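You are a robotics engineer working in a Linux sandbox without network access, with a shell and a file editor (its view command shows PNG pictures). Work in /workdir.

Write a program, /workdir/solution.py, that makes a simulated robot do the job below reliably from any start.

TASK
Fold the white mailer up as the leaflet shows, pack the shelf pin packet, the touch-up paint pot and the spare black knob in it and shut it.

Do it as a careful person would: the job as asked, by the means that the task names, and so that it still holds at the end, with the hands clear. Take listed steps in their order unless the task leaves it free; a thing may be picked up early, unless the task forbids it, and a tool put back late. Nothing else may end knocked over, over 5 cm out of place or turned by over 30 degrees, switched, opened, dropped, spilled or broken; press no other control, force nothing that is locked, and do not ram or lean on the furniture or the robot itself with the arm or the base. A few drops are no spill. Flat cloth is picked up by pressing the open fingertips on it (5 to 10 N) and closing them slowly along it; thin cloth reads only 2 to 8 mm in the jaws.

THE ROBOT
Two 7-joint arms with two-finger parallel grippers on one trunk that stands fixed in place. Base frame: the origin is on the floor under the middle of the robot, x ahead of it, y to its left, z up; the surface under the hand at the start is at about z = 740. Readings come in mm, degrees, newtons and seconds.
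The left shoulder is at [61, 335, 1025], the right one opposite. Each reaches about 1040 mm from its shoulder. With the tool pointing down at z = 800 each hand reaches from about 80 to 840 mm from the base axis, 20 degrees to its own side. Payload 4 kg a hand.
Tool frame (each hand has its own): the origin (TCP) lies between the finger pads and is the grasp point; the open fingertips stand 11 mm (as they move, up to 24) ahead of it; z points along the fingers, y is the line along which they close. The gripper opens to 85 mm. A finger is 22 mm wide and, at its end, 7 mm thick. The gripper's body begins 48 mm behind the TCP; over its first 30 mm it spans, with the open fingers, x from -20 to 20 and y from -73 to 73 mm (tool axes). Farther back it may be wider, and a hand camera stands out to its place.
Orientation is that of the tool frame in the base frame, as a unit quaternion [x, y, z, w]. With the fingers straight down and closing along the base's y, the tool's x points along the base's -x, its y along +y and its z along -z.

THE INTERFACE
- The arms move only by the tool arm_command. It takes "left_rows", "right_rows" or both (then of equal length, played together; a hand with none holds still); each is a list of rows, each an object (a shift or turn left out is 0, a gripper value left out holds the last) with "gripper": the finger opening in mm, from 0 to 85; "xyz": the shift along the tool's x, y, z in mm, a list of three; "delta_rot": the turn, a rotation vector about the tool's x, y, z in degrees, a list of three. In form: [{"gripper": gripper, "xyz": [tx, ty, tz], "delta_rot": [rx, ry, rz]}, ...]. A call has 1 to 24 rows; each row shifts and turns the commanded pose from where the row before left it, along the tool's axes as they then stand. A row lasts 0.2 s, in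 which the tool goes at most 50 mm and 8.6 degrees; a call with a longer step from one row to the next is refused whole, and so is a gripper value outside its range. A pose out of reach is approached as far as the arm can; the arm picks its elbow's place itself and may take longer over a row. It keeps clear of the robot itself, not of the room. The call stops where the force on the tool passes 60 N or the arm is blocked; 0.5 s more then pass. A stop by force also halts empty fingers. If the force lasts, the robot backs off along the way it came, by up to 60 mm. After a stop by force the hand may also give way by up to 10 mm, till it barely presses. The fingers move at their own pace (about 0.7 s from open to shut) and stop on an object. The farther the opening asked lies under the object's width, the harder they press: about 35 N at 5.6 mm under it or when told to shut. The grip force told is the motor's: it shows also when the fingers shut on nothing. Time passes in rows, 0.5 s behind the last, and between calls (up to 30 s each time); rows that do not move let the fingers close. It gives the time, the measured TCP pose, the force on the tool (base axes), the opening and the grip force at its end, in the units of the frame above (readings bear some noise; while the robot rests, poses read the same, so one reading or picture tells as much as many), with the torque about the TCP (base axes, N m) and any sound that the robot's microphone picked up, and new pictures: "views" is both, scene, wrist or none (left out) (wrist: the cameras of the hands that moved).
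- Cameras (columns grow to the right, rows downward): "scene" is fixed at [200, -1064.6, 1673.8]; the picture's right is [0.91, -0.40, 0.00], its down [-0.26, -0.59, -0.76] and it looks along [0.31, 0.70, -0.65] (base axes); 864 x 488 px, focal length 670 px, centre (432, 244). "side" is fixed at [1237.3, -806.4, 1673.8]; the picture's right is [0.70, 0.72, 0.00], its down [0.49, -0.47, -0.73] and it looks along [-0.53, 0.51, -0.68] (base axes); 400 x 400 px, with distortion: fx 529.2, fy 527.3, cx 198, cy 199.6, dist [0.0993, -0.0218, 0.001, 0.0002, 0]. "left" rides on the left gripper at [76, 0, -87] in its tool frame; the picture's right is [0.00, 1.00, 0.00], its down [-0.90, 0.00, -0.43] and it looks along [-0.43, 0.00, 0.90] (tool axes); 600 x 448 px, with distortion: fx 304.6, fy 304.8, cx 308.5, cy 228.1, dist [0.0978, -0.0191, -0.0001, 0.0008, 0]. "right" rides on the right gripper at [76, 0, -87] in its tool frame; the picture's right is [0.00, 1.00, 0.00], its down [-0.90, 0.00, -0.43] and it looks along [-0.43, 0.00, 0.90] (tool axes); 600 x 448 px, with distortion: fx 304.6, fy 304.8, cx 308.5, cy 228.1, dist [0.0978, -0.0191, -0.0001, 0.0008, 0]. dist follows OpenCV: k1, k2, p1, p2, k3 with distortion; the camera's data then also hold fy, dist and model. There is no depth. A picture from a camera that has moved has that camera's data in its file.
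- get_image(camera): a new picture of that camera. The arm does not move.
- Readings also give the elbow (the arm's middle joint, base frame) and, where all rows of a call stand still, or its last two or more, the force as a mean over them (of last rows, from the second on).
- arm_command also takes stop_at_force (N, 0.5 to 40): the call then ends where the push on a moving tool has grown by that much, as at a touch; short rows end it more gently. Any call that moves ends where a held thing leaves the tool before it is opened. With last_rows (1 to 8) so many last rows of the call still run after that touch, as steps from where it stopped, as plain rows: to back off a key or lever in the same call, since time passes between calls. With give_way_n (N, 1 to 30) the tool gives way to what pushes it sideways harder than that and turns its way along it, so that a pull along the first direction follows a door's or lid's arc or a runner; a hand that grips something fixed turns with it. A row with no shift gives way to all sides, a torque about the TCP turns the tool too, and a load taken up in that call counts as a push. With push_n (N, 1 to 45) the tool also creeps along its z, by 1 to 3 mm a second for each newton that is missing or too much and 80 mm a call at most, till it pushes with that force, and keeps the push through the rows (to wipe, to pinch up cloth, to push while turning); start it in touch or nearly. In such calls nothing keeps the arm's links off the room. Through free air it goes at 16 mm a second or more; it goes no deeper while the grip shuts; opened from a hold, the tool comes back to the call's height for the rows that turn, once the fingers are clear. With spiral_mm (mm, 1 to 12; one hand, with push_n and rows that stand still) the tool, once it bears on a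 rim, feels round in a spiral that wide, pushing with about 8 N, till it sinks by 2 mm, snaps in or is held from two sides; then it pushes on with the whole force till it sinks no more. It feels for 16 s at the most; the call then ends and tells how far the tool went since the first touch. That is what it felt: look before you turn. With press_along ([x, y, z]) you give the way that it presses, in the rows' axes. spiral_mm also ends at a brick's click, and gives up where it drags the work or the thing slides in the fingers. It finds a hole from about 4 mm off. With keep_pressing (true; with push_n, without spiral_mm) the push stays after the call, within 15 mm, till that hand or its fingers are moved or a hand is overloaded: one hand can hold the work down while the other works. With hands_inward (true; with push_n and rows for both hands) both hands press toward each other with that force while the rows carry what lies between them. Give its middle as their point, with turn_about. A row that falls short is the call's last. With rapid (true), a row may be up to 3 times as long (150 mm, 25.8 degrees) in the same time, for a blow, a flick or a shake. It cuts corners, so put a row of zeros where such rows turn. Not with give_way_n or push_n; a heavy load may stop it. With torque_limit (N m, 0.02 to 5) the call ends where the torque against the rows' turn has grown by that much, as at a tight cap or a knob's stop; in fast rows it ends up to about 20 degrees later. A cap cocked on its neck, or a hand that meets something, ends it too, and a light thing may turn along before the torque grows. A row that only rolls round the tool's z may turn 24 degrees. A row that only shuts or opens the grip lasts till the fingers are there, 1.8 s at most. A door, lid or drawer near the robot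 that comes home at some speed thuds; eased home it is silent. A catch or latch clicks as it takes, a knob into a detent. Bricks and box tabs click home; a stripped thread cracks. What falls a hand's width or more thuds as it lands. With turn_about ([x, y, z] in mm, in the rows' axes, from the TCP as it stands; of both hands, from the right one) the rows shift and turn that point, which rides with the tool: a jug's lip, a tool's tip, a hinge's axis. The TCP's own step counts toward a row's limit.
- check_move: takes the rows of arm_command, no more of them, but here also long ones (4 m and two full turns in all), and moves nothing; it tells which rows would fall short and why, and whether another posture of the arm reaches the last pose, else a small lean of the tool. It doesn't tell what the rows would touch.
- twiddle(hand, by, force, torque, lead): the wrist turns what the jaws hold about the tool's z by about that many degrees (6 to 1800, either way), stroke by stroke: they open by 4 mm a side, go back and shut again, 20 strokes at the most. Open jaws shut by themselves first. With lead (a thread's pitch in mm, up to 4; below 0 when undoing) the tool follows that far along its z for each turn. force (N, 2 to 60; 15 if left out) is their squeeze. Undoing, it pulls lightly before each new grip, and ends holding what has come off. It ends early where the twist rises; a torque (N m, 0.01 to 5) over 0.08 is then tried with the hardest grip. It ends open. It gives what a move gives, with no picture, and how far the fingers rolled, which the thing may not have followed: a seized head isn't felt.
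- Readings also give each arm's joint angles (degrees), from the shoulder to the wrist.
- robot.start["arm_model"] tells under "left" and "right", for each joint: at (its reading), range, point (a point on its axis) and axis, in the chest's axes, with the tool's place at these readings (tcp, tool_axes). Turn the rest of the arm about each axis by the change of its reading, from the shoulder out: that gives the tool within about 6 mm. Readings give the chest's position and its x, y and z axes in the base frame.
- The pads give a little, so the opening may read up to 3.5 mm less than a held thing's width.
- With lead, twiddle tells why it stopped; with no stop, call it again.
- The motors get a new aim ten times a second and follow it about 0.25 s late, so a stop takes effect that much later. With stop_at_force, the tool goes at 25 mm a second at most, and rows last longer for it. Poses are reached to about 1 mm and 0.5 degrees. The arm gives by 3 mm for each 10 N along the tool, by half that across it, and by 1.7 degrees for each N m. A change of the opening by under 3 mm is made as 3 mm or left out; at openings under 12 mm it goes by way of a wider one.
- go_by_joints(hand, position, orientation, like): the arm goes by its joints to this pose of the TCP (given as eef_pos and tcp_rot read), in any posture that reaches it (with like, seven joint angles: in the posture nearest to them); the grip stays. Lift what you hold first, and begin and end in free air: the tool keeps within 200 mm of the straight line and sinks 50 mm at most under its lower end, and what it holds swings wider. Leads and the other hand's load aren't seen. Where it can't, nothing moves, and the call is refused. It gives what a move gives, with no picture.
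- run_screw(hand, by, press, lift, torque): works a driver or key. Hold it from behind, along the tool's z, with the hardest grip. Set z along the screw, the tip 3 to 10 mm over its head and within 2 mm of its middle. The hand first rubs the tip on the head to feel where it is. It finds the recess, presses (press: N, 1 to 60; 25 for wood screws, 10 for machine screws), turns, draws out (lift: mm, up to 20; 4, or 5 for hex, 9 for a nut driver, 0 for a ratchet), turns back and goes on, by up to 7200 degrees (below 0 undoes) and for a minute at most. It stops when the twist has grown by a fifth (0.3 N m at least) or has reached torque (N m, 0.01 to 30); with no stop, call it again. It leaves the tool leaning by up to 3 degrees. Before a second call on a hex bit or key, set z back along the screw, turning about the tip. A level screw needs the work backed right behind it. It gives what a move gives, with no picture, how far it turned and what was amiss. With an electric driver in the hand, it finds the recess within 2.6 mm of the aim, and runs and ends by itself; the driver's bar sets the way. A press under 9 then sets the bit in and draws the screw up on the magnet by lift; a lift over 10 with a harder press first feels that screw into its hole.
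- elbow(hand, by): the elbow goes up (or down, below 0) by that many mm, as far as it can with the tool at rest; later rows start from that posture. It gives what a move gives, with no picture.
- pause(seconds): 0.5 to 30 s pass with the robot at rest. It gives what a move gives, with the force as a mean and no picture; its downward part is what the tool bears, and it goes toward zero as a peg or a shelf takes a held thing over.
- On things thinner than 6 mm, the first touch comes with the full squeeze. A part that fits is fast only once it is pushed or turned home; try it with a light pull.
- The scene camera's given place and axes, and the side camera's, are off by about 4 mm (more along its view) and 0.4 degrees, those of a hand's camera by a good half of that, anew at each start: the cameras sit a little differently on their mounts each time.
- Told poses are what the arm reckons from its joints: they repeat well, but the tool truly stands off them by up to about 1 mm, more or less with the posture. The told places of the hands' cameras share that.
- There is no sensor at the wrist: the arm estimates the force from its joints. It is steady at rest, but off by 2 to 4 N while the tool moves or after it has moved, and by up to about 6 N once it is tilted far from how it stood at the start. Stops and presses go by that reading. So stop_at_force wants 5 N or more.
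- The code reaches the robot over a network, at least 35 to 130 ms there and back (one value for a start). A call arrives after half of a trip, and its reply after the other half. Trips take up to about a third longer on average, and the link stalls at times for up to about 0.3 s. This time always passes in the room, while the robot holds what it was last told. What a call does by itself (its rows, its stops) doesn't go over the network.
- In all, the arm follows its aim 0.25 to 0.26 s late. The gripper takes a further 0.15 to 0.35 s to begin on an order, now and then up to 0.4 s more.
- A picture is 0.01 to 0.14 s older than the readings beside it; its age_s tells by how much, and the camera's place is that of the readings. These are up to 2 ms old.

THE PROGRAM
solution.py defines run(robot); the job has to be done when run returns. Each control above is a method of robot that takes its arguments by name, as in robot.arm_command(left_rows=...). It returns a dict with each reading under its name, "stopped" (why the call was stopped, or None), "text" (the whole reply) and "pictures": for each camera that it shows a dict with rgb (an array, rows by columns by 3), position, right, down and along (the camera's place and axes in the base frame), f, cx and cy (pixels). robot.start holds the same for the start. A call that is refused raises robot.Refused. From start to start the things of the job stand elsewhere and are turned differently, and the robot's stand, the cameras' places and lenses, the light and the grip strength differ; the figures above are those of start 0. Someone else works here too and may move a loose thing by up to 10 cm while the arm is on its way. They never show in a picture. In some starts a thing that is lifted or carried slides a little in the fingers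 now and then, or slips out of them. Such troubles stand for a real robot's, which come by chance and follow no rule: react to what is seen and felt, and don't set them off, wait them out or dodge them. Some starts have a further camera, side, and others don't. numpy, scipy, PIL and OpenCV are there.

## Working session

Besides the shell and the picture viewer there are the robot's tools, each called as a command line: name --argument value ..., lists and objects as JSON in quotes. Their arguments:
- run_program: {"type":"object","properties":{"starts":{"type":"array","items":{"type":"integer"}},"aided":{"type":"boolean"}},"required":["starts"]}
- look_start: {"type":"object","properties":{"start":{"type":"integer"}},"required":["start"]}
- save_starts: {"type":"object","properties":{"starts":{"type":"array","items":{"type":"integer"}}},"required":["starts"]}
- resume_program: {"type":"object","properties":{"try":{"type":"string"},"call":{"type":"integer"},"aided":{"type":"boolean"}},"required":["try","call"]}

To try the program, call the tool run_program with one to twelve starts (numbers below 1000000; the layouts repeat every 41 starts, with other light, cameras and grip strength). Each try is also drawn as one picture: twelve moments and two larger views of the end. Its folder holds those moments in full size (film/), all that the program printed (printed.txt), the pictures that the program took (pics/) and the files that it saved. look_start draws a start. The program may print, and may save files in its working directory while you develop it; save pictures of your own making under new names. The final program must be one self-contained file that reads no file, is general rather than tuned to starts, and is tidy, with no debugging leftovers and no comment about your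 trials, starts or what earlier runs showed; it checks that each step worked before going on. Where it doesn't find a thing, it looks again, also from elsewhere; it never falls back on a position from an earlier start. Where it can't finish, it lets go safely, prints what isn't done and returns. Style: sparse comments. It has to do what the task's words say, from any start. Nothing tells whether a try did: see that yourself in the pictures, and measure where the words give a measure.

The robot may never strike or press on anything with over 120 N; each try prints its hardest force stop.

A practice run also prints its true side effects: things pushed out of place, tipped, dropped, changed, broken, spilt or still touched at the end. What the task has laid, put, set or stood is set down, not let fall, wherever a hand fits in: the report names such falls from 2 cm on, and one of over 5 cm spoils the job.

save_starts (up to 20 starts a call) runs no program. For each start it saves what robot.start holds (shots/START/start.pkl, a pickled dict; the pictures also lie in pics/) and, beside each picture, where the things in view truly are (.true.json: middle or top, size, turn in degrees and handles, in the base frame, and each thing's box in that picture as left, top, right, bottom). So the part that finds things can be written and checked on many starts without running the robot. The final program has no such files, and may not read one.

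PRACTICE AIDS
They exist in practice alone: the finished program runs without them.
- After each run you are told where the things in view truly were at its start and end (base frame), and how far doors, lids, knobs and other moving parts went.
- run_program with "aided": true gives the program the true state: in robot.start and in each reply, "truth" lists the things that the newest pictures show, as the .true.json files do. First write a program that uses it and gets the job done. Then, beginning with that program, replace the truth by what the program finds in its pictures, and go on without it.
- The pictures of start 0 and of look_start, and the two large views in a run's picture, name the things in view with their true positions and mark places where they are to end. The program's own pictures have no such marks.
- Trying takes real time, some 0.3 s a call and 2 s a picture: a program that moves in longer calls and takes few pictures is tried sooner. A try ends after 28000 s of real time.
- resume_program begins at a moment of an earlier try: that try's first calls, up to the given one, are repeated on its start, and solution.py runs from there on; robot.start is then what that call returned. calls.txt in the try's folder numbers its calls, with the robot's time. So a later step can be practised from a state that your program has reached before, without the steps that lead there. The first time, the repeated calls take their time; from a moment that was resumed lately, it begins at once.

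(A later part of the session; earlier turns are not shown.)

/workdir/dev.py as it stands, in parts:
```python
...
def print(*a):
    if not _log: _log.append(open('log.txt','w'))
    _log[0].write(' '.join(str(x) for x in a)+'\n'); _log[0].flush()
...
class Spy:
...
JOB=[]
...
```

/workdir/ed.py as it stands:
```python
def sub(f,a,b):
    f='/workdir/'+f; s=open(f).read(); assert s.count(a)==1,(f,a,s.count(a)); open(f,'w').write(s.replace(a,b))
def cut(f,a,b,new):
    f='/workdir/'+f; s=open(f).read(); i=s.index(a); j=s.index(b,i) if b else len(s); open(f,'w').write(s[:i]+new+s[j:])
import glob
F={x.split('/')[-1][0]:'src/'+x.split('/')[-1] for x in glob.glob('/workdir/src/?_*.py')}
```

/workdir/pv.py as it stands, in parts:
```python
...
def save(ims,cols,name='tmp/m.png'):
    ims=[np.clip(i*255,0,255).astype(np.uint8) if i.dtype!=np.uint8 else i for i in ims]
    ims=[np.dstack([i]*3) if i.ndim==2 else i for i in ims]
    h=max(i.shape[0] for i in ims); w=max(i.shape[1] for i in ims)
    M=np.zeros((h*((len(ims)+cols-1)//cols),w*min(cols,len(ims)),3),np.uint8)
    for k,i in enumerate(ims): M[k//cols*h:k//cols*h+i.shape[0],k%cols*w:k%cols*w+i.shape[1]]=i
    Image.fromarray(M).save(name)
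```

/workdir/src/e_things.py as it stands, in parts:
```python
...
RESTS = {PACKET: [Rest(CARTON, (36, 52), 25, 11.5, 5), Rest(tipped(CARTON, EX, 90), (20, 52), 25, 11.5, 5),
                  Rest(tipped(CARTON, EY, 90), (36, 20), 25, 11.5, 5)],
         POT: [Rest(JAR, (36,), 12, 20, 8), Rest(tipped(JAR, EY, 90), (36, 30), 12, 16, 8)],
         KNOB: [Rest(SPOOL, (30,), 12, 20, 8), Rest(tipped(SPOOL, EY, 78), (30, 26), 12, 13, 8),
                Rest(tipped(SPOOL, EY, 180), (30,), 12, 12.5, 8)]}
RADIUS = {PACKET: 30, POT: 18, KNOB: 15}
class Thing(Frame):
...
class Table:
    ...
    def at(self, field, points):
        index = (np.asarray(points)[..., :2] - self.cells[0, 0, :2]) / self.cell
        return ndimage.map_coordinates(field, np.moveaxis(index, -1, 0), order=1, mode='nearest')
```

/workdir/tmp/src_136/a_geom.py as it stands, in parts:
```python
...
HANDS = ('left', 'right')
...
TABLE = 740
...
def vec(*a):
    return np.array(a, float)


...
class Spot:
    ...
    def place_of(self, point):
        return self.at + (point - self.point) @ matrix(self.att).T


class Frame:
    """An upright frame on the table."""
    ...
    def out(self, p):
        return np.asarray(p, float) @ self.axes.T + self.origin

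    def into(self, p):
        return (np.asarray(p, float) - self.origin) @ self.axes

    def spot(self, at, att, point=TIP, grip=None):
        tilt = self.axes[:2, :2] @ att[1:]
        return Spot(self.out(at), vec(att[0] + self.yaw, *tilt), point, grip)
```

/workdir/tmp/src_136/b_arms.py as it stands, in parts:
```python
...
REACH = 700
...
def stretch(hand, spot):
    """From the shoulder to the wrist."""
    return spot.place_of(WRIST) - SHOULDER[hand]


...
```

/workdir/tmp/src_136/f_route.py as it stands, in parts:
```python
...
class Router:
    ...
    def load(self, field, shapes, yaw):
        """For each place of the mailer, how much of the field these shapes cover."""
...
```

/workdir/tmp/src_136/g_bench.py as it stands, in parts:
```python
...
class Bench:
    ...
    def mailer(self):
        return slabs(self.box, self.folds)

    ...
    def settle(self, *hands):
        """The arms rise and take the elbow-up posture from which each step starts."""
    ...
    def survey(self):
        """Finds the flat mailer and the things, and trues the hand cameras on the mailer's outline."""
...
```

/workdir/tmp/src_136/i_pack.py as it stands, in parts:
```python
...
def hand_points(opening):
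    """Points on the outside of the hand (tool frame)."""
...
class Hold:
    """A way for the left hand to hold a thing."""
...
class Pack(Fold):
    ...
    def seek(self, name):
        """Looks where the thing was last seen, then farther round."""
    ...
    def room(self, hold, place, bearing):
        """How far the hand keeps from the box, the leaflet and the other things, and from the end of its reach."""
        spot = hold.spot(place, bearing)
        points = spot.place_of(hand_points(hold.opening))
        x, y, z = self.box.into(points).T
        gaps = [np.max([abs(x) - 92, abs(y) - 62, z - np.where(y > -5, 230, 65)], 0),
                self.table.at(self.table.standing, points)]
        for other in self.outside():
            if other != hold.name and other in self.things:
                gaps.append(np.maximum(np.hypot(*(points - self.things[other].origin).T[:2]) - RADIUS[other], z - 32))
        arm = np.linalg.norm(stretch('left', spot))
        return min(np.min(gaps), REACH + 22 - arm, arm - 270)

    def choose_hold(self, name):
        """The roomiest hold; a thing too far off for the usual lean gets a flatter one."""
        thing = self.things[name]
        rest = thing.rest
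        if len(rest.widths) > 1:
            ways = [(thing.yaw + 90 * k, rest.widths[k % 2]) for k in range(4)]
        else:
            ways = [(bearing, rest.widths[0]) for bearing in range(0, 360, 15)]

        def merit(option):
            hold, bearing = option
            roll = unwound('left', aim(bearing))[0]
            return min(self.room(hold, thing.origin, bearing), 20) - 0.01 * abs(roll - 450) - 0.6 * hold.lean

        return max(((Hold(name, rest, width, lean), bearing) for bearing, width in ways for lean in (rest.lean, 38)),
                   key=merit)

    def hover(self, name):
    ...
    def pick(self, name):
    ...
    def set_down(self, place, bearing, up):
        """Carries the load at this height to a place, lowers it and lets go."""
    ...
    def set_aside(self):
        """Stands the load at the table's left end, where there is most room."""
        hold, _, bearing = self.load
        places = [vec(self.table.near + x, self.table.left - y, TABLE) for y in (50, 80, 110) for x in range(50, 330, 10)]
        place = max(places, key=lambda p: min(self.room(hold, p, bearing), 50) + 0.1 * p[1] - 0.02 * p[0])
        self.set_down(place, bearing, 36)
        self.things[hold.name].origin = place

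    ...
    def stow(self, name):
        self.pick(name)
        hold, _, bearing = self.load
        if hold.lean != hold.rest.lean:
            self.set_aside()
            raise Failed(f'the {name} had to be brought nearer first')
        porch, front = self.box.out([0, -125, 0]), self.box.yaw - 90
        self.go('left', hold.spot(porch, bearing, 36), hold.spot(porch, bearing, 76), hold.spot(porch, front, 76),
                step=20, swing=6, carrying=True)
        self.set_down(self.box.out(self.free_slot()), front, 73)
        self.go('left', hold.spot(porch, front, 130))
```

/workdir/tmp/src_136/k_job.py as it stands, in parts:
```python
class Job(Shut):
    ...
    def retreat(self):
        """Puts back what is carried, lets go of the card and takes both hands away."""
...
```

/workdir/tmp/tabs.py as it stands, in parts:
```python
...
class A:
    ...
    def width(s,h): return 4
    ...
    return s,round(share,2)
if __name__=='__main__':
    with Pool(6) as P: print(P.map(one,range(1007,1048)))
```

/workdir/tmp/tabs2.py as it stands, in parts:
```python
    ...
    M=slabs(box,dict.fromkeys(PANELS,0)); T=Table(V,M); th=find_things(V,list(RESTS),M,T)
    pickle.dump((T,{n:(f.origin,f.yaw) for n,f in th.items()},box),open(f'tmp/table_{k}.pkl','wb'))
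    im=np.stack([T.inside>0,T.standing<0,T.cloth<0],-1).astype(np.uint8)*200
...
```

View /workdir/tmp/m.png

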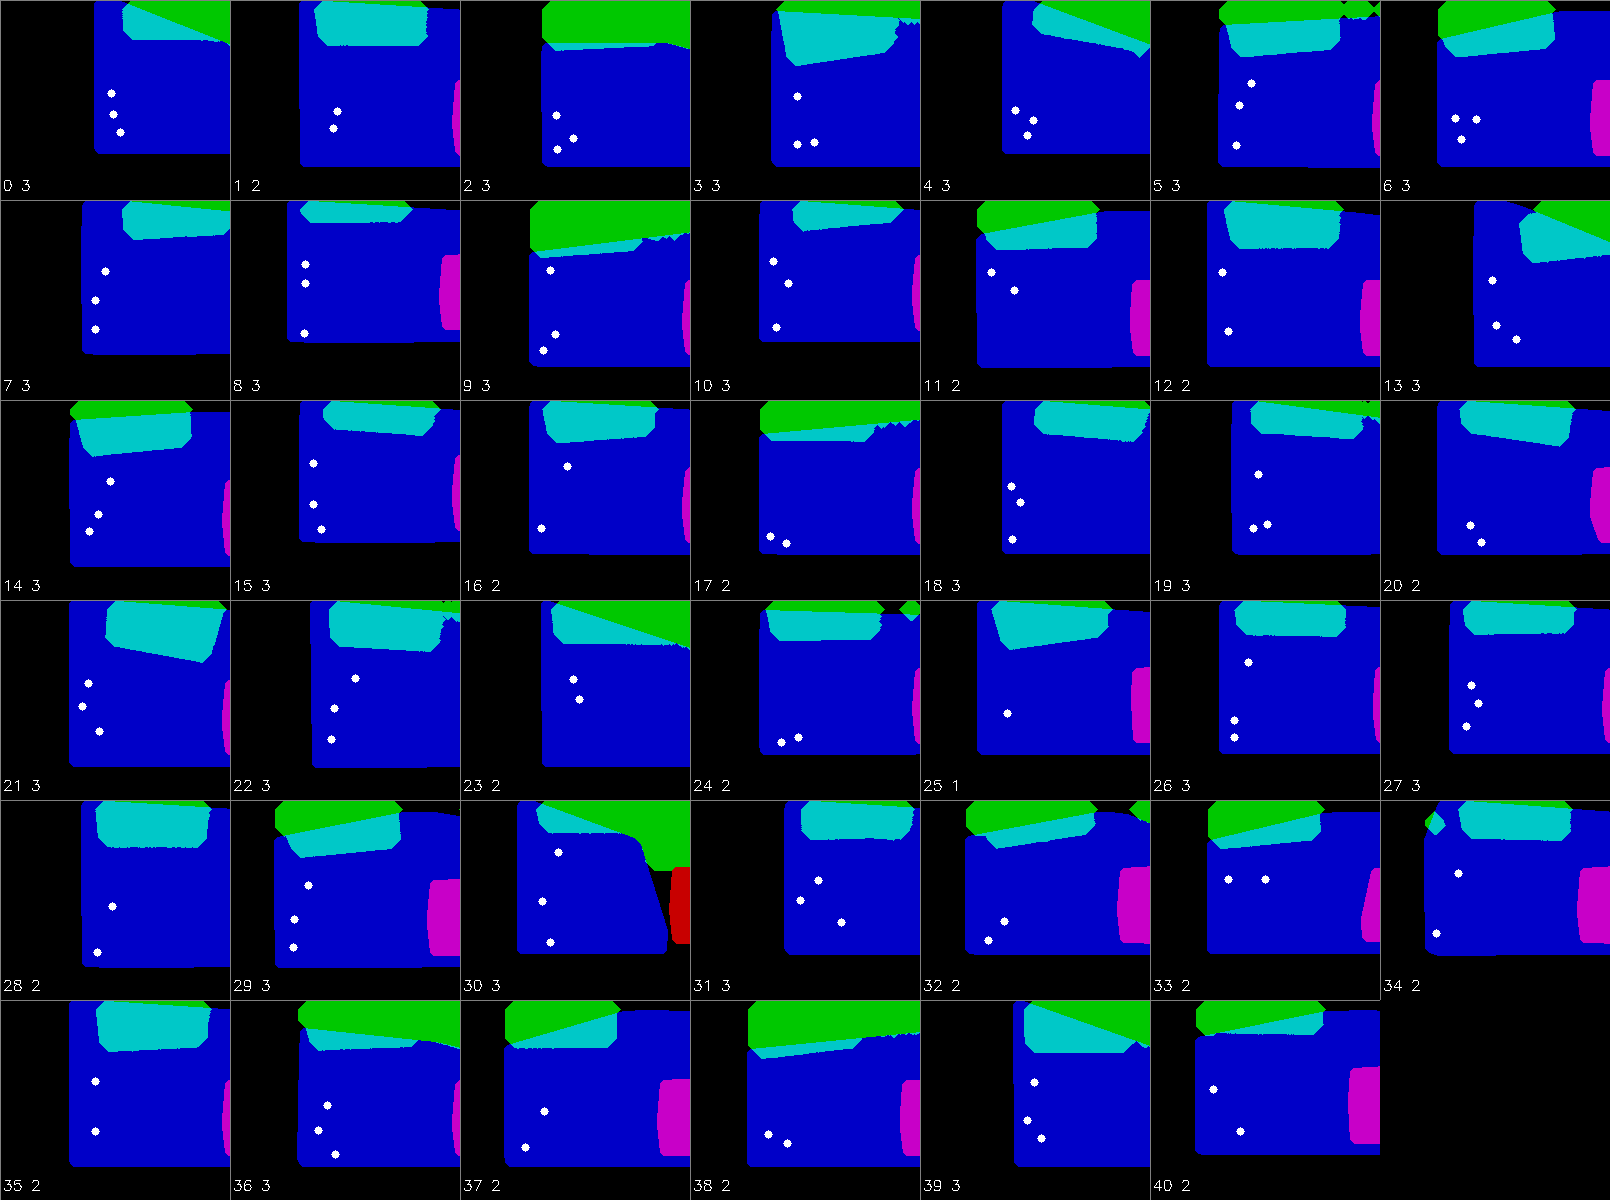

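```bash
cd /workdir && cat > tmp/holds.py <<'E'
import dev, pickle, sys
from dev import *
from builtins import print
from multiprocessing import Pool
def one(k):
    T,th,_=pickle.load(open(f'tmp/table_{k}.pkl','rb'))
    J=Job.__new__(Job); J.table=T; J.box=Frame(T.near+135,min(T.left-210,0),TABLE,180); out=[]
    rng=np.random.default_rng(k)
    for name in RESTS:
        J.packed=set(RESTS)-{name}
        for x in np.arange(T.near+20,T.near+520,40):
            for y in np.arange(T.left-20,T.left-330,-50):
                p=vec(x,y,TABLE)+vec(*rng.uniform(-15,15,2),0)
                b=J.box.into(p)
                if T.at(T.standing,p[None])[0]<RADIUS[name]+3 or T.at(T.inside,p[None])[0]<12 or (abs(b[0])<92+RADIUS[name] and b[1]>-62-RADIUS[name]): continue
                f=Thing(*p[:2],rng.uniform(0,360),RESTS[name][0]); J.things={name:f}
                h,bb=J.choose_hold(name); s=h.spot(p,bb)
                pts=s.place_of(hand_points(h.opening))
                out.append((k,list(RESTS).index(name),p[0],p[1],p[0]-T.near,T.left-p[1],h.lean,bb%360,J.room(h,p,bb),np.linalg.norm(stretch('left',s)),np.linalg.norm(stretch('left',h.spot(p,bb,70))),T.at(T.standing,pts).min(),T.at(T.standing,p[None])[0],*b[:2]))
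    return out
if __name__=='__main__':
    with Pool(2) as P: A=np.array(sum(P.map(one,range(41)),[]))
    np.save('tmp/holds.npy',A)
E
time ./R tmp/holds.py; cat > tmp/holds2.py <<'E'
import numpy as np
np.set_printoptions(suppress=True,linewidth=200,precision=0)
A=np.load('tmp/holds.npy'); print(len(A))
k,n,x,y,dx,dy,lean,b,room,arm,arm70,stand,st0,bx,by=A.T
for i in range(3):
    m=n==i
    print(i,m.sum(),'arm70>725',(arm70[m]>725).sum(),'>735',(arm70[m]>735).sum(),'arm<275',(arm[m]<275).sum(),'room<0',(room[m]<0).sum(),'room<-10',(room[m]<-10).sum(),'stand<0',(stand[m]<0).sum(),'flat',(lean[m]==38).sum())
print('k n x y dx dy lean b room arm arm70 stand st0 bx by')
print(A[np.argsort(-arm70)[:10]].round())
print(A[np.argsort(room)[:14]].round())
E
./R tmp/holds2.py
```

```text
6734
0 2018 arm70>725 80 >735 47 arm<275 0 room<0 266 room<-10 151 stand<0 29 flat 128
1 2312 arm70>725 100 >735 43 arm<275 0 room<0 144 room<-10 51 stand<0 5 flat 447
2 2404 arm70>725 92 >735 46 arm<275 0 room<0 140 room<-10 52 stand<0 7 flat 507
k n x y dx dy lean b room arm arm70 stand st0 bx by
[[  19.    0.  650. -177.  270.  329.   25.   55.  -56.  778.  783.   86.  202. -135.  119.]
 [  10.    0.  722. -111.  290.  311.   25.   70.  -54.  776.  781.   56.  165. -155.  101.]
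 [  18.    0.  681. -107.  297.  255.   25.  234.  -51.  773.  778.  118.  175. -162.   45.]
 [  15.    0.  726. -107.  298.  307.   25.   74.  -46.  768.  773.   58.  142. -163.   97.]
 [  20.    0.  644.  -16.  264.  264.   25.   24.  -46.  768.  773.   47.  199. -129.   16.]
 [  31.    0.  812. -234.  432.  334.   38.  171.  -49.  771.  772.   16.   35. -297.  124.]
 [  39.    0.  625. -170.  293.  274.   25.  227.  -44.  766.  771.  120.  163. -158.   64.]
 [   8.    0.  699.  -76.  271.  324.   25.   60.  -43.  765.  771.   94.  209. -136.   76.]
 [  17.    0.  646.  -19.  266.  219.   25.   28.  -43.  765.  770.   35.  190. -131.    9.]
 [   3.    0.  620. -170.  288.  322.   25.   50.  -38.  760.  766.    4.  146. -153.  112.]]
[[  10.    0.  746.  -56.  314.  256.   25.  157.  -58.  652.  658.  106.  134. -179.   46.]
 [  19.    0.  650. -177.  270.  329.   25.   55.  -56.  778.  783.   86.  202. -135.  119.]
 [  10.    0.  722. -111.  290.  311.   25.   70.  -54.  776.  781.   56.  165. -155.  101.]
 [   0.    0.  654. -233.  270.  333.   25.  124.  -54.  687.  693.  134.  186. -135.  123.]
 [  31.    0.  675. -210.  295.  310.   25.  144.  -51.  684.  690.  132.  169. -160.  100.]
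 [  18.    0.  681. -107.  297.  255.   25.  234.  -51.  773.  778.  118.  175. -162.   45.]
 [  31.    0.  812. -234.  432.  334.   38.  171.  -49.  771.  772.   16.   35. -297.  124.]
 [  32.    0.  650.  -22.  270.  318.   25.  113.  -48.  583.  590.  113.  182. -135.   22.]
 [  15.    0.  726. -107.  298.  307.   25.   74.  -46.  768.  773.   58.  142. -163.   97.]
 [  26.    0.  711.  -71.  327.  271.   25.  149.  -46.  628.  634.  115.  145. -192.   61.]
 [  20.    0.  644.  -16.  264.  264.   25.   24.  -46.  768.  773.   47.  199. -129.   16.]
 [  39.    0.  625. -170.  293.  274.   25.  227.  -44.  766.  771.  120.  163. -158.   64.]
 [   8.    0.  699.  -76.  271.  324.   25.   60.  -43.  765.  771.   94.  209. -136.   76.]
 [  17.    0.  646.  -19.  266.  219.   25.   28.  -43.  765.  770.   35.  190. -131.    9.]]
real	0m58.550s
user	1m45.154s
sys	0m0.136s
```

```bash
cd /workdir && cat > tmp/holds2.py <<'E'
import numpy as np
np.set_printoptions(suppress=True,linewidth=200,precision=0)
A=np.load('tmp/holds.npy'); A=A[(A[:,5]<290)&(A[:,14]<-20)&(A[:,4]<480)]; print(len(A))
k,n,x,y,dx,dy,lean,b,room,arm,arm70,stand,st0,bx,by=A.T
for i in range(3):
    m=n==i
    print(i,m.sum(),'arm70>725',(arm70[m]>725).sum(),'>735',(arm70[m]>735).sum(),'arm<275',(arm[m]<275).sum(),'room<0',(room[m]<0).sum(),'room<-10',(room[m]<-10).sum(),'stand<0',(stand[m]<0).sum(),'flat',(lean[m]==38).sum())
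print('k n x y dx dy lean b room arm arm70 stand st0 bx by')
print(A[np.argsort(-arm70)[:12]].round())
print(A[np.argsort(room)[:16]].round())
E
./R tmp/holds2.py; sed -n 1,60p kin.py
```

```text
4942
0 1511 arm70>725 9 >735 3 arm<275 0 room<0 44 room<-10 14 stand<0 7 flat 27
1 1687 arm70>725 7 >735 0 arm<275 0 room<0 23 room<-10 1 stand<0 2 flat 141
2 1744 arm70>725 6 >735 0 arm<275 0 room<0 22 room<-10 1 stand<0 2 flat 170
k n x y dx dy lean b room arm arm70 stand st0 bx by
[[  22.    0.  619.   -8.  291.  164.   25.   28.  -14.  736.  741.   38.  189. -156.  -46.]
 [  18.    0.  652.  -17.  268.  165.   25.   45.  -12.  734.  739.  100.  209. -133.  -45.]
 [   0.    0.  805.  -69.  421.  169.   25.  122.  -11.  730.  736.  -11.   35. -286.  -41.]
 [  10.    1.  701.   15.  269.  185.   12.   60.   -3.  725.  733.   88.  171. -134.  -25.]
 [  14.    0.  751.   17.  419.  183.   25.  226.   -9.  727.  732.   -9.   33. -284.  -27.]
 [  26.    0.  679.   23.  295.  177.   25.   55.   -4.  726.  731.   61.  177. -160.  -33.]
 [   0.    1.  671.  -84.  287.  184.   12.   75.   -1.  723.  731.   87.  169. -152.  -26.]
 [  15.    2.  701.   21.  273.  179.   12.   60.   -1.  723.  731.   90.  176. -138.  -31.]
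 [  10.    0.  744.   26.  312.  174.   25.   81.   -3.  725.  731.   52.  128. -177.  -36.]
 [  15.    1.  673.   42.  245.  158.   12.   30.    1.  721.  730.   74.  206. -110.  -52.]
 [   7.    1.  639.  -31.  259.  183.   12.   30.    1.  720.  728.   85.  203. -124.  -27.]
 [  36.    0.  799.  181.  467.   27.   25.   97.   -0.  722.  728.   14.   39. -332. -183.]]
[[  15.    0.  902.  133.  474.   67.   38.  203.  -26.  714.  716.  -26.   37. -339. -143.]
 [  19.    0.  646.  -23.  266.  175.   25.  123.  -22.  565.  572.  162.  217. -131.  -35.]
 [  33.    0.  648.   22.  264.  226.   25.  108.  -18.  574.  581.   99.  169. -129.  -22.]
 [   7.    0.  651.  -23.  271.  175.   25.  123.  -17.  570.  577.  152.  192. -136.  -35.]
 [   3.    1.  719.  -14.  387.  166.   12.  195.  -14.  699.  708.  -14.   25. -252.  -44.]
 [  22.    0.  619.   -8.  291.  164.   25.   28.  -14.  736.  741.   38.  189. -156.  -46.]
 [  27.    0.  651.   32.  267.  168.   25.  109.  -13.  572.  579.  144.  209. -132.  -42.]
 [  22.    0.  589.   -9.  261.  165.   25.   74.  -13.  605.  611.  135.  219. -126.  -45.]
 [   3.    2.  721.  -33.  389.  185.   12.  195.  -13.  710.  719.  -13.   27. -254.  -25.]
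 [   0.    0.  651.  -67.  267.  167.   25.  100.  -13.  625.  632.  120.  189. -132.  -43.]
 [  18.    0.  652.  -17.  268.  165.   25.   45.  -12.  734.  739.  100.  209. -133.  -45.]
 [  19.    0.  674.  -27.  294.  179.   25.  126.  -12.  588.  595.  136.  189. -159.  -31.]
 [  28.    0.  594.   -8.  266.  160.   25.   96.  -12.  560.  567.  141.  214. -131.  -50.]
 [  10.    0.  702.   28.  270.  172.   25.  108.  -12.  624.  631.  109.  170. -135.  -38.]
 [  28.    0.  614.  -16.  286.  168.   25.  110.  -11.  552.  560.  130.  194. -151.  -42.]
 [   0.    0.  805.  -69.  421.  169.   25.  122.  -11.  730.  736.  -11.   35. -286.  -41.]]
import pickle,numpy as np
from scipy.spatial.transform import Rotation as Ro
M=pickle.load(open('/workdir/shots/5/start.pkl','rb'))['arm_model']
def fk(h,q):
    m=M[h]; R=np.eye(3); t=np.zeros(3); P=[];Ax=[]
    for p,a,q0,qi in zip(m['point'],m['axis'],m['at'],q):
        p=np.array(p);a=np.array(a); P.append(R@p+t); Ax.append(R@a)
        r=Ro.from_rotvec(a*np.radians(qi-q0)).as_matrix(); t=t+R@(p-r@p); R=R@r
    c=np.array([0,0,1024.7])
    return R@m['tcp']+t+c,R@np.array(m['tool_axes']).T,np.array(P)+c,np.array(Ax)
def ik(h,q,p,R,like=None,n=200):
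    q=np.array(q,float)
    for i in range(n):
        p0,R0,P,Ax=fk(h,q)
        e=np.r_[(p-p0)/300,Ro.from_matrix(R@R0.T).as_rotvec()]
        J=np.vstack([np.cross(Ax,p0-P).T/300,Ax.T])
        Ji=J.T@np.linalg.inv(J@J.T+1e-4*np.eye(6))
        d=Ji@e
        if like is not None: d+=0.1*(np.eye(7)-Ji@J)@(np.radians(like-q)*[1,1,1,1,1,1,0])
        q+=np.degrees(np.clip(d,-.2,.2))
    return q,np.linalg.norm(e)
if __name__=='__main__':
    from dev import matrix,aim
    np.set_printoptions(precision=0,suppress=True)
    for h,y in(('left',230),('right',-230),('right',-330)):
        q,e=ik(h,M[h]['at'],np.array([440,y,1080.]),matrix(aim(180)),like=np.array([-15,20,-45,85,15,80,140]))
        print(h,q,e,fk(h,q)[2][3])
```

```bash
cd /workdir && ./R - <<'E'
from ed import *
sub(F['i'],"return min(np.min(gaps), REACH + 22 - arm, arm - 270)","return min(np.min(gaps), REACH + 22 - arm, 5 * (REACH + 18 - arm), arm - 270)")
sub(F['i'],'"""The roomiest hold; a thing too far off for the usual lean gets a flatter one."""','"""The roomiest hold; a thing that is too far off or too hemmed in for the usual lean gets another."""')
sub(F['i'],"            return min(self.room(hold, thing.origin, bearing), 20) - 0.01 * abs(roll - 450) - 0.6 * hold.lean\n",
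"            return min(self.room(hold, thing.origin, bearing), 20) - 0.01 * abs(roll - 450) - 12 * (hold.lean != rest.lean)\n")
sub(F['i'],"""        return max(((Hold(name, rest, width, lean), bearing) for bearing, width in ways for lean in (rest.lean, 38)),
                   key=merit)
""","""        leans = rest.lean, 0, 38
        return max(((Hold(name, rest, width, lean), bearing) for bearing, width in ways for lean in leans), key=merit)
""")
sub(F['i'],"had to be brought nearer first","had to be brought into the open first")
E
./R tmp/holds.py; sed -i "s/'flat',(lean\[m\]==38).sum()/'flat',(lean[m]==38).sum(),'up',(lean[m]==0).sum()/" tmp/holds2.py; ./R tmp/holds2.py
```

```text
4942
0 1511 arm70>725 0 >735 0 arm<275 0 room<0 35 room<-10 9 stand<0 9 flat 19 up 30
1 1687 arm70>725 1 >735 0 arm<275 0 room<0 17 room<-10 1 stand<0 1 flat 173 up 0
2 1744 arm70>725 2 >735 0 arm<275 0 room<0 17 room<-10 0 stand<0 1 flat 197 up 0
k n x y dx dy lean b room arm arm70 stand st0 bx by
[[  31.    1.  631.  -75.  251.  175.   12.   45.   -7.  719.  727.   87.  209. -116.  -35.]
 [   8.    2.  680.   28.  252.  220.   12.   45.  -10.  718.  726.  106.  228. -117.  -28.]
 [  18.    2.  634.  -36.  250.  184.   12.   30.   -6.  718.  726.   96.  226. -115.  -26.]
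 [  33.    0.  772.   24.  388.  224.   25.  217.   -4.  719.  725.   15.   47. -253.  -24.]
 [  25.    2.  772.   26.  392.  222.   12.  180.    3.  716.  724.    3.   40. -257.  -26.]
 [   8.    0.  766.   68.  338.  180.   25.   90.    2.  718.  723.   67.  142. -203.  -68.]
 [   8.    1.  695.   27.  267.  221.   12.   60.   -2.  715.  723.  111.  213. -132.  -27.]
 [  31.    2.  651.  -68.  271.  168.   12.   60.    2.  714.  723.   90.  189. -136.  -42.]
 [  19.    0.  674.  -27.  294.  179.    0.   36.    8.  714.  722.   83.  189. -159.  -31.]
 [  18.    1.  636.  -23.  252.  171.   12.   30.    1.  713.  722.   97.  224. -117.  -39.]
 [  31.    0.  712.  -83.  332.  183.   38.   80.  -11.  720.  722.   42.  128. -197.  -27.]
 [  14.    0.  751.   17.  419.  183.   38.  226.   -8.  720.  721.   -7.   33. -284.  -27.]]
[[  15.    0.  902.  133.  474.   67.   38.  203.  -26.  714.  716.  -26.   37. -339. -143.]
 [  33.    0.  648.   22.  264.  226.   25.  108.  -18.  574.  581.   99.  169. -129.  -22.]
 [  10.    0.  744.   26.  312.  174.   25.  171.  -16.  618.  624.  118.  128. -177.  -36.]
 [   3.    1.  719.  -14.  387.  166.   12.  195.  -14.  699.  708.  -14.   25. -252.  -44.]
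 [  27.    0.  651.   32.  267.  168.   25.  109.  -13.  572.  579.  144.  209. -132.  -42.]
 [  22.    0.  589.   -9.  261.  165.   25.   74.  -13.  605.  611.  135.  219. -126.  -45.]
 [   0.    0.  651.  -67.  267.  167.   25.  100.  -13.  625.  632.  120.  189. -132.  -43.]
 [  28.    0.  594.   -8.  266.  160.   25.   96.  -12.  560.  567.  141.  214. -131.  -50.]
 [  10.    0.  702.   28.  270.  172.   25.  108.  -12.  624.  631.  109.  170. -135.  -38.]
 [  31.    0.  712.  -83.  332.  183.   38.   80.  -11.  720.  722.   42.  128. -197.  -27.]
 [   8.    2.  680.   28.  252.  220.   12.   45.  -10.  718.  726.  106.  228. -117.  -28.]
 [   4.    0.  644.  -26.  260.  174.   25.   86.  -10.  633.  640.  140.  211. -125.  -36.]
 [  12.    0.  592.   28.  260.  220.   25.   70.   -9.  605.  612.  119.  212. -125.  -28.]
 [   0.    0.  805.  -69.  421.  169.   38.  122.   -9.  679.  681.   -9.   35. -286.  -41.]
 [  17.    0.  803.   89.  423.  111.   25.  139.   -9.  656.  663.   -9.   33. -288.  -99.]
 [  40.    0.  641.   34.  261.  262.   25.   73.   -9.  642.  648.  134.  220. -126.  -34.]]
```

```bash
cd /workdir && sed -i 's/- 12 \* (hold.lean != rest.lean)/- 15 * (hold.lean != rest.lean)/' src/i_pack.py && cat >> dev.py <<'E'
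def far_test(robot):
    robot=Spy(robot); J=Job(robot); JOB.append(J); J.settle(*HANDS); J.survey(); T=J.table
    rng=np.random.default_rng(int(T.near+T.left+J.box.origin[0])); choose=Pack.choose_hold
    for name in RESTS:
      try:
        for _ in range(3000):
            p=vec(rng.uniform(740,860),T.left-rng.uniform(22,170),TABLE)
            if T.at(T.standing,p[None])[0]>RADIUS[name]+22 and all(np.linalg.norm(p-f.origin)>70 for f in J.things.values()) and not any(cv2.pointPolygonTest(cv2.convexHull(s[:,:2].astype(np.float32)),tuple(p[:2]),True)>-RADIUS[name]-8 for s in J.mailer()): break
        else: print('no place',name); continue
        def both(self,n):
            t=self.things[n]; r=t.rest
            ways=[(t.yaw+90*k,r.widths[k%2]) for k in range(4)] if len(r.widths)>1 else [(b,r.widths[0]) for b in range(0,360,15)]
            return max(((Hold(n,r,w,l),b) for b,w in ways for l in (r.lean,38,0)),key=lambda o:min(self.room(o[0],t.origin,o[1]),self.room(o[0],p,o[1]),20)+2*(o[0].lean==0))
        Pack.choose_hold=both
        try: J.pick(name)
        finally: Pack.choose_hold=choose
        h,_,b=J.load; print('#%d'%robot.n,name,'to',p[:2],'lean',h.lean,'bearing %.0f'%b,'room %.0f'%J.room(h,p,b))
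        if J.room(h,p,b)<0: J.set_down(J.load[1],b,36); J.settle('left'); continue
        J.set_down(p,b,36); J.things[name].origin=p; J.settle('left')
        J.pick(name); h,q,b=J.load
        print('#%d'%robot.n,'   repick',q[:2],'lean',h.lean,'bearing %.0f'%b,'room %.0f'%J.room(h,q,b),'arm %.0f'%np.linalg.norm(stretch('left',h.spot(q,b))),'width %.1f'%J.arms.width('left'))
        J.set_aside(); J.settle('left'); J.seek(name); print('    now',J.things[name].origin[:2],'rest',RESTS[name].index(J.things[name].rest) if 0 else [r is J.things[name].rest for r in RESTS[name]]); J.settle('left')
      except J.troubles as e: print('TROUBLE',name,e,traceback.format_exc()[-300:]); J.retreat(); J.settle(*HANDS)
    print('DONE')
E
./D "dev.watch(); dev.far_test(robot)"
```

```text
(no output)
```

run_program --starts '[1037,1034,1040,1014]' --aided true

```text
start 1037: the program ran to its end; ended at 231 s after 104 calls; force stops 0; side effects: none; picture: runs/139_start1037/film.png
truly, at the start (base frame, mm): white mailer middle [473.0, -111.0, 741.0], turned -79.0 degrees; shelf pin packet middle [476.0, 164.0, 750.0], turned 8.0 degrees; white mailer inside top [477.0, -110.0, 743.0], turned -79.0 degrees; touch-up paint pot middle [380.0, 191.0, 755.0], turned -66.0 degrees; spare black knob middle [709.0, 188.0, 752.0], turned -57.0 degrees; white mailer front wall middle [389.0, -127.0, 741.0], turned to 0.0 degrees (shut 90.0, open 0.0); white mailer right front ear middle [410.0, -234.0, 741.0], turned to -0.0 degrees (shut 90.0, open 0.0); white mailer right outer wall middle [495.0, -227.0, 741.0], turned to -0.0 degrees (shut 90.0, open 0.0); white mailer right wall top middle [501.0, -259.0, 741.0], turned to 0.0 degrees (shut 90.0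, open 0.0); white mailer back wall middle [558.0, -95.0, 741.0], turned to -0.0 degrees (shut 90.0, open 0.0); white mailer left inner wall middle [439.0, 69.0, 741.0], turned to 0.0 degrees (shut 90.0, open 0.0); white mailer left front ear middle [369.0, -18.0, 741.0], turned to -0.0 degrees (shut 90.0, open 0.0); white mailer right back ear middle [576.0, -203.0, 741.0], turned to 0.0 degrees (shut 90.0, open 0.0); white mailer right inner wall middle [507.0, -291.0, 741.0], turned to 0.0 degrees (shut 90.0, open 0.0); white mailer left outer wall middle [451.0, 5.0, 741.0], turned to -0.0 degrees (shut 90.0, open 0.0); white mailer left wall top middle [445.0, 37.0, 741.0], turned to 0.0 degrees (shut 90.0, open 0.0)
truly, at the end (base frame, mm): white mailer middle [473.0, -111.0, 741.0], turned -79.0 degrees; shelf pin packet middle [476.0, 166.0, 750.0], turned 10.0 degrees; white mailer inside top [477.0, -110.0, 743.0], turned -79.0 degrees; touch-up paint pot middle [379.0, 192.0, 755.0], turned -66.0 degrees; spare black knob middle [593.0, 198.0, 752.0], turned -57.0 degrees; white mailer right lid wing middle [659.0, -176.0, 741.0], turned to 0.0 degrees (shut 90.0, open 0.0); white mailer right back ear middle [576.0, -203.0, 741.0], turned to 0.0 degrees (shut 90.0, open 0.0); white mailer lid middle [640.0, -79.0, 741.0], turned to -0.0 degrees (shut 90.0, open 0.0); white mailer back wall middle [558.0, -95.0, 741.0], turned to -0.0 degrees (shut 90.0, open 0.0); white mailer tuck flap middle [720.0, -64.0, 741.0], turned to -0.0 degrees (shut 90.0, open 0.0); white mailer right outer wall middle [495.0, -227.0, 741.0], turned to -0.0 degrees (shut 90.0, open 0.0); white mailer right wall top middle [501.0, -259.0, 741.0], turned to 0.0 degrees (shut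 90.0, open 0.0); white mailer right inner wall middle [507.0, -291.0, 741.0], turned to 0.0 degrees (shut 90.0, open 0.0); leaflet middle [899.0, -63.0, 873.0], turned -90.0 degrees; white mailer left lid wing middle [623.0, 18.0, 741.0], turned to 0.0 degrees (shut 90.0, open 0.0); white mailer left back ear middle [536.0, 13.0, 741.0], turned to 0.0 degrees (shut 90.0, open 0.0)
truly, parts that move: white mailer front wall turns from 90 (shut) to 0 (open) degrees: 0 at the start, 0 to 0 on the way, 0 at the end; white mailer right front ear turns from 90 (shut) to 0 (open) degrees: -0 at the start, -0 to -0 on the way, -0 at the end; white mailer right outer wall turns from 90 (shut) to 0 (open) degrees: -0 at the start, -0 to -0 on the way, -0 at the end; white mailer right wall top turns from 90 (shut) to 0 (open) degrees: 0 at the start, 0 to 0 on the way, 0 at the end; white mailer back wall turns from 90 (shut) to 0 (open) degrees: -0 at the start, -0 to -0 on the way, -0 at the end; white mailer left inner wall turns from 90 (shut) to 0 (open) degrees: 0 at the start, 0 to 0 on the way, 0 at the end; white mailer left front ear turns from 90 (shut) to 0 (open) degrees: -0 at the start, -0 to -0 on the way, -0 at the end; white mailer right back ear turns from 90 (shut) to 0 (open) degrees: 0 at the start, 0 to 0 on the way, 0 at the end

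start 1034: the program ran to its end; ended at 40 s after 16 calls; force stops 0; side effects: none; picture: runs/139_start1034/film.png
truly, at the start (base frame, mm): white mailer middle [491.0, -149.0, 741.0], turned -42.0 degrees; shelf pin packet middle [715.0, 117.0, 750.0], turned 156.0 degrees; white mailer inside top [494.0, -146.0, 743.0], turned -42.0 degrees; touch-up paint pot middle [397.0, 147.0, 755.0], turned -122.0 degrees; spare black knob middle [460.0, 99.0, 752.0], turned 7.0 degrees; white mailer right front ear middle [515.0, -286.0, 741.0], turned to -0.0 degrees (shut 90.0, open 0.0); white mailer front wall middle [433.0, -212.0, 741.0], turned to 0.0 degrees (shut 90.0, open 0.0); white mailer right outer wall middle [578.0, -229.0, 741.0], turned to -0.0 degrees (shut 90.0, open 0.0); white mailer left lid wing middle [534.0, 44.0, 741.0], turned to 0.0 degrees (shut 90.0, open 0.0); white mailer right wall top middle [602.0, -251.0, 741.0], turned to 0.0 degrees (shut 90.0, open 0.0); white mailer right inner wall middle [626.0, -273.0, 741.0], turned to 0.0 degrees (shut 90.0, open 0.0); white mailer right back ear middle [629.0, -161.0, 741.0], turned to 0.0 degrees (shut 90.0, open 0.0); white mailer back wall middle [549.0, -86.0, 741.0], turned to -0.0 degrees (shut 90.0, open 0.0); white mailer left front ear middle [353.0, -137.0, 741.0], turned to -0.0 degrees (shut 90.0, open 0.0); white mailer left outer wall middle [404.0, -69.0, 741.0], turned to -0.0 degrees (shut 90.0, open 0.0); white mailer left back ear middle [467.0, -13.0, 741.0], turned to 0.0 degrees (shut 90.0, open 0.0)
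truly, at the end (base frame, mm): white mailer middle [491.0, -149.0, 741.0], turned -42.0 degrees; shelf pin packet middle [715.0, 117.0, 750.0], turned 156.0 degrees; white mailer inside top [494.0, -146.0, 743.0], turned -42.0 degrees; touch-up paint pot middle [397.0, 147.0, 755.0], turned -122.0 degrees; spare black knob middle [460.0, 99.0, 752.0], turned 7.0 degrees; white mailer left lid wing middle [534.0, 44.0, 741.0], turned to 0.0 degrees (shut 90.0, open 0.0); green cloth middle [526.0, -599.0, 741.0], its own corners [[365.0, -789.0, 741.0], [670.0, -787.0, 741.0], [677.0, -422.0, 741.0], [371.0, -424.0, 741.0]], 100% lying open; white mailer lid middle [606.0, -24.0, 741.0], turned to -0.0 degrees (shut 90.0, open 0.0); white mailer left back ear middle [467.0, -13.0, 741.0], turned to 0.0 degrees (shut 90.0, open 0.0); white mailer tuck flap middle [661.0, 36.0, 741.0], turned to -0.0 degrees (shut 90.0, open 0.0); white mailer back wall middle [549.0, -86.0, 741.0], turned to -0.0 degrees (shut 90.0, open 0.0); white mailer right lid wing middle [679.0, -90.0, 741.0], turned to 0.0 degrees (shut 90.0, open 0.0); white mailer left outer wall middle [404.0, -69.0, 741.0], turned to -0.0 degrees (shut 90.0, open 0.0); white mailer left wall top middle [380.0, -47.0, 741.0], turned to -0.0 degrees (shut 90.0, open 0.0); white mailer left inner wall middle [356.0, -25.0, 741.0], turned to 0.0 degrees (shut 90.0, open 0.0); white mailer right back ear middle [629.0, -161.0, 741.0], turned to 0.0 degrees (shut 90.0, open 0.0)
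truly, parts that move: white mailer right front ear turns from 90 (shut) to 0 (open) degrees: -0 at the start, -0 to -0 on the way, -0 at the end; white mailer front wall turns from 90 (shut) to 0 (open) degrees: 0 at the start, 0 to 0 on the way, 0 at the end; white mailer right outer wall turns from 90 (shut) to 0 (open) degrees: -0 at the start, -0 to -0 on the way, -0 at the end; white mailer left lid wing turns from 90 (shut) to 0 (open) degrees: 0 at the start, 0 to 0 on the way, 0 at the end; white mailer right wall top turns from 90 (shut) to 0 (open) degrees: 0 at the start, 0 to 0 on the way, 0 at the end; white mailer right inner wall turns from 90 (shut) to 0 (open) degrees: 0 at the start, 0 to 0 on the way, 0 at the end; white mailer right back ear turns from 90 (shut) to 0 (open) degrees: 0 at the start, 0 to 0 on the way, 0 at the end; white mailer back wall turns from 90 (shut) to 0 (open) degrees: -0 at the start, -0 to -0 on the way, -0 at the end

start 1040: the program ran to its end; ended at 288 s after 128 calls; force stops 0; side effects: none; picture: runs/139_start1040/film.png
truly, at the start (base frame, mm): white mailer middle [604.0, -167.0, 741.0], turned -22.0 degrees; shelf pin packet middle [481.0, 112.0, 750.0], turned 40.0 degrees; white mailer inside top [605.0, -163.0, 743.0], turned -22.0 degrees; touch-up paint pot middle [747.0, 147.0, 755.0], turned 157.0 degrees; spare black knob middle [582.0, 145.0, 752.0], turned 88.0 degrees; white mailer left front ear middle [470.0, -203.0, 741.0], turned to -0.0 degrees (shut 90.0, open 0.0); white mailer front wall middle [571.0, -246.0, 741.0], turned to 0.0 degrees (shut 90.0, open 0.0); white mailer left lid wing middle [578.0, 29.0, 741.0], turned to 0.0 degrees (shut 90.0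, open 0.0); white mailer left outer wall middle [495.0, -122.0, 741.0], turned to -0.0 degrees (shut 90.0, open 0.0); white mailer left wall top middle [464.0, -109.0, 741.0], turned to -0.0 degrees (shut 90.0, open 0.0); white mailer left inner wall middle [434.0, -97.0, 741.0], turned to -0.0 degrees (shut 90.0, open 0.0); white mailer tuck flap middle [699.0, 65.0, 741.0], turned to -0.0 degrees (shut 90.0, open 0.0); white mailer right front ear middle [673.0, -287.0, 741.0], turned to -0.0 degrees (shut 90.0, open 0.0); white mailer left back ear middle [534.0, -47.0, 741.0], turned to 0.0 degrees (shut 90.0, open 0.0); white mailer back wall middle [636.0, -87.0, 741.0], turned to -0.0 degrees (shut 90.0, open 0.0); white mailer right outer wall middle [713.0, -212.0, 741.0], turned to -0.0 degrees (shut 90.0, open 0.0)
truly, at the end (base frame, mm): white mailer middle [604.0, -167.0, 741.0], turned -22.0 degrees; shelf pin packet middle [477.0, 150.0, 750.0], turned 39.0 degrees; white mailer inside top [605.0, -163.0, 743.0], turned -22.0 degrees; touch-up paint pot middle [717.0, 152.0, 755.0], turned 157.0 degrees; spare black knob middle [619.0, 148.0, 752.0], turned 89.0 degrees; green cloth middle [626.0, -599.0, 741.0], its own corners [[465.0, -789.0, 741.0], [770.0, -787.0, 741.0], [777.0, -422.0, 741.0], [471.0, -424.0, 741.0]], 100% lying open; white mailer front wall middle [571.0, -246.0, 741.0], turned to 0.0 degrees (shut 90.0, open 0.0); white mailer right front ear middle [673.0, -287.0, 741.0], turned to -0.0 degrees (shut 90.0, open 0.0)
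truly, parts that move: white mailer left front ear turns from 90 (shut) to 0 (open) degrees: -0 at the start, -0 to -0 on the way, -0 at the end; white mailer front wall turns from 90 (shut) to 0 (open) degrees: 0 at the start, 0 to 0 on the way, 0 at the end; white mailer left lid wing turns from 90 (shut) to 0 (open) degrees: 0 at the start, 0 to 0 on the way, 0 at the end; white mailer left outer wall turns from 90 (shut) to 0 (open) degrees: -0 at the start, -0 to -0 on the way, -0 at the end; white mailer left wall top turns from 90 (shut) to 0 (open) degrees: -0 at the start, -0 to -0 on the way, -0 at the end; white mailer left inner wall turns from 90 (shut) to 0 (open) degrees: -0 at the start, -0 to -0 on the way, -0 at the end; white mailer tuck flap turns from 90 (shut) to 0 (open) degrees: -0 at the start, -0 to -0 on the way, -0 at the end; white mailer right front ear turns from 90 (shut) to 0 (open) degrees: -0 at the start, -0 to -0 on the way, -0 at the end

start 1014: the program ran to its end; ended at 248 s after 105 calls; force stops 0; side effects: none; picture: runs/139_start1014/film.png
truly, at the start (base frame, mm): white mailer middle [572.0, -114.0, 741.0], turned -72.0 degrees; shelf pin packet middle [595.0, 147.0, 750.0], turned 168.0 degrees; white mailer inside top [576.0, -113.0, 743.0], turned -72.0 degrees; touch-up paint pot middle [428.0, 121.0, 755.0], turned 80.0 degrees; spare black knob middle [788.0, 84.0, 752.0], turned 23.0 degrees; white mailer right front ear middle [525.0, -244.0, 741.0], turned to -0.0 degrees (shut 90.0, open 0.0); white mailer front wall middle [491.0, -140.0, 741.0], turned to 0.0 degrees (shut 90.0, open 0.0); white mailer right outer wall middle [608.0, -226.0, 741.0], turned to -0.0 degrees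 (shut 90.0, open 0.0); white mailer right wall top middle [618.0, -257.0, 741.0], turned to 0.0 degrees (shut 90.0, open 0.0); white mailer right inner wall middle [628.0, -288.0, 741.0], turned to 0.0 degrees (shut 90.0, open 0.0); white mailer left inner wall middle [516.0, 60.0, 741.0], turned to 0.0 degrees (shut 90.0, open 0.0); white mailer left front ear middle [458.0, -35.0, 741.0], turned to -0.0 degrees (shut 90.0, open 0.0); white mailer right back ear middle [686.0, -192.0, 741.0], turned to 0.0 degrees (shut 90.0, open 0.0); white mailer back wall middle [654.0, -87.0, 741.0], turned to -0.0 degrees (shut 90.0, open 0.0); white mailer left wall top middle [526.0, 30.0, 741.0], turned to 0.0 degrees (shut 90.0, open 0.0); white mailer left outer wall middle [536.0, -2.0, 741.0], turned to -0.0 degrees (shut 90.0, open 0.0)
truly, at the end (base frame, mm): white mailer middle [572.0, -114.0, 741.0], turned -72.0 degrees; shelf pin packet middle [633.0, 100.0, 750.0], turned 162.0 degrees; white mailer inside top [576.0, -113.0, 743.0], turned -72.0 degrees; touch-up paint pot middle [430.0, 199.0, 755.0], turned 78.0 degrees; spare black knob middle [570.0, 197.0, 752.0], turned 22.0 degrees; green cloth middle [576.0, -549.0, 741.0], its own corners [[415.0, -739.0, 741.0], [720.0, -737.0, 741.0], [727.0, -372.0, 741.0], [421.0, -374.0, 741.0]], 100% lying open; filler tub middle [505.0, -797.0, 761.0], turned -90.0 degrees; stain bottle middle [593.0, -797.0, 773.0], turned -90.0 degrees; white mailer right inner wall middle [628.0, -288.0, 741.0], turned to 0.0 degrees (shut 90.0, open 0.0); white mailer right front ear middle [525.0, -244.0, 741.0], turned to -0.0 degrees (shut 90.0, open 0.0); white mailer right wall top middle [618.0, -257.0, 741.0],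 turned to 0.0 degrees (shut 90.0, open 0.0); roller sleeve middle [675.0, -797.0, 778.0], turned 90.0 degrees
truly, parts that move: white mailer right front ear turns from 90 (shut) to 0 (open) degrees: -0 at the start, -0 to -0 on the way, -0 at the end; white mailer front wall turns from 90 (shut) to 0 (open) degrees: 0 at the start, 0 to 0 on the way, 0 at the end; white mailer right outer wall turns from 90 (shut) to 0 (open) degrees: -0 at the start, -0 to -0 on the way, -0 at the end; white mailer right wall top turns from 90 (shut) to 0 (open) degrees: 0 at the start, 0 to 0 on the way, 0 at the end; white mailer right inner wall turns from 90 (shut) to 0 (open) degrees: 0 at the start, 0 to 0 on the way, 0 at the end; white mailer left inner wall turns from 90 (shut) to 0 (open) degrees: 0 at the start, 0 to 0 on the way, 0 at the end; white mailer left front ear turns from 90 (shut) to 0 (open) degrees: -0 at the start, -0 to -0 on the way, -0 at the end; white mailer right back ear turns from 90 (shut) to 0 (open) degrees: 0 at the start, 0 to 0 on the way, 0 at the end
```

```bash
cd /workdir && for d in runs/139_*; do echo == $d; cut -c1-220 $d/log.txt; done
```

```text
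== runs/139_start1014
#16 survey near 380 573,-114,-72 q0.98 | err [ 0.9 -0.2 -0.2] 
    {'shelf pin packet': array([596., 148.]), 'paint pot': array([429., 120.]), 'black knob': array([788.,  83.])}
TROUBLE shelf pin packet the shelf pin packet is not between the fingers Traceback (most recent call last):
  File "/workdir/dev.py", line 242, in far_test
    try: J.pick(name)
         ~~~~~~^^^^^^
  File "/workdir/src/i_pack.py", line 135, in pick
    raise Failed(f'the {name} is not between the fingers')
dev.Failed: the shelf pin packet is not between the fingers

#40 paint pot to [822.  198.8] lean 38 bearing 195 room 31
   lag #43 set_down left [-2.  -1.6  6.5] 2 [  2  66 -34  72  89  44  88]
   set aside paint pot
   J#51 hover/travel left [824. 196. 821.] [165.  -3. -12.] [  1  75 -56  25  54  79 174]
#57    repick [822.5 198. ] lean 12 bearing 165 room 14 arm 708 width 35.5
   set aside paint pot
    now [431.5 198. ] rest [True, False]
#78 black knob to [778.9 172.6] lean 38 bearing 105 room 55
   set aside black knob
#94    repick [778.  171.5] lean 12 bearing 120 room 29 arm 693 width 29.6
   set aside black knob
    now [569.5 197.5] rest [True, False, False]
DONE
== runs/139_start1034
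#16 survey near 332 492,-149,-43 q0.97 | err [ 0.8  0.1 -0.6] 
    {'shelf pin packet': array([716., 118.]), 'paint pot': array([398., 146.]), 'black knob': array([461.,  98.])}
no place shelf pin packet
no place paint pot
no place black knob
DONE
== runs/139_start1037
   J#24 look/travel right [ 381. -307. 1060.] [ 30.  10. -17.] [-108   23 -124  112   16   63   10]
#32 survey near 332 473,-111,-79 q0.98 | err [ 0.1  0.1 -0.4] 
    {'shelf pin packet': array([475., 165.]), 'paint pot': array([380., 190.]), 'black knob': array([708., 188.])}
   J#41 pick left [480. 167. 747.] [190.   7. -37.] [ 14  54 -41 134 116  65  21]
#43 shelf pin packet to [839.4 205.5] lean 38 bearing 190 room -0
   J#45 set_down left [480. 167. 746.] [190.   7. -37.] [ 14  54 -40 134 116  65  21]
   set aside shelf pin packet
#60 paint pot to [851.2 203. ] lean 38 bearing 210 room -32
   set aside paint pot
#76 black knob to [801.4 222.5] lean 38 bearing 105 room 29
   set aside black knob
#93    repick [801.5 223. ] lean 12 bearing 180 room 29 arm 684 width 30.0
   set aside black knob
    now [593. 197.] rest [True, False, False]
DONE
== runs/139_start1040
#16 survey near 428 603,-167,-23 q0.96 | err [-1.1  0.5 -0.5] 
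    {'shelf pin packet': array([480., 114.]), 'paint pot': array([746., 146.]), 'black knob': array([582., 146.])}
#26 shelf pin packet to [815.8 175.4] lean 25 bearing 219 room 19
   set aside shelf pin packet
#42    repick [816.  179.5] lean 25 bearing 219 room 20 arm 692 width 35.9
   set aside shelf pin packet
    now [475.5 151. ] rest [True, False, False]
#63 paint pot to [803.9  56.8] lean 38 bearing 105 room 26
   set aside paint pot
#79    repick [806.  54.] lean 38 bearing 105 room 23 arm 699 width 35.7
   set aside paint pot
    now [716.5 151. ] rest [True, False]
#101 black knob to [836.3 136.1] lean 38 bearing 210 room 33
   set aside black knob
#117    repick [837.5 138. ] lean 38 bearing 120 room 32 arm 677 width 29.6
   set aside black knob
    now [618.5 147.5] rest [True, False, False]
DONE
```

```bash
cd /workdir && cat >> dev.py <<'E'
def upright_test(robot):
    robot=Spy(robot); J=Job(robot); JOB.append(J); J.settle(*HANDS); J.survey(); room=Pack.room
    Pack.room=lambda s,h,p,b: room(s,h,p,b)-100*(h.lean!=0)
    for name in list(RESTS)*2:
      try:
        J.pick(name); h,q,b=J.load
        print('#%d'%robot.n,name,q[:2],'lean',h.lean,'bearing %.0f'%b,'room %.0f'%J.room(h,q,b),'arm %.0f'%np.linalg.norm(stretch('left',h.spot(q,b))),'width %.1f'%J.arms.width('left'))
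        J.set_aside(); J.settle('left'); J.seek(name); print('    now',J.things[name].origin[:2],[r is J.things[name].rest for r in RESTS[name]]); J.settle('left')
      except J.troubles as e: print('TROUBLE',name,e); J.retreat(); J.settle(*HANDS)
    print('DONE')
E
./D "dev.watch(); dev.upright_test(robot)"
```

```text
(no output)
```

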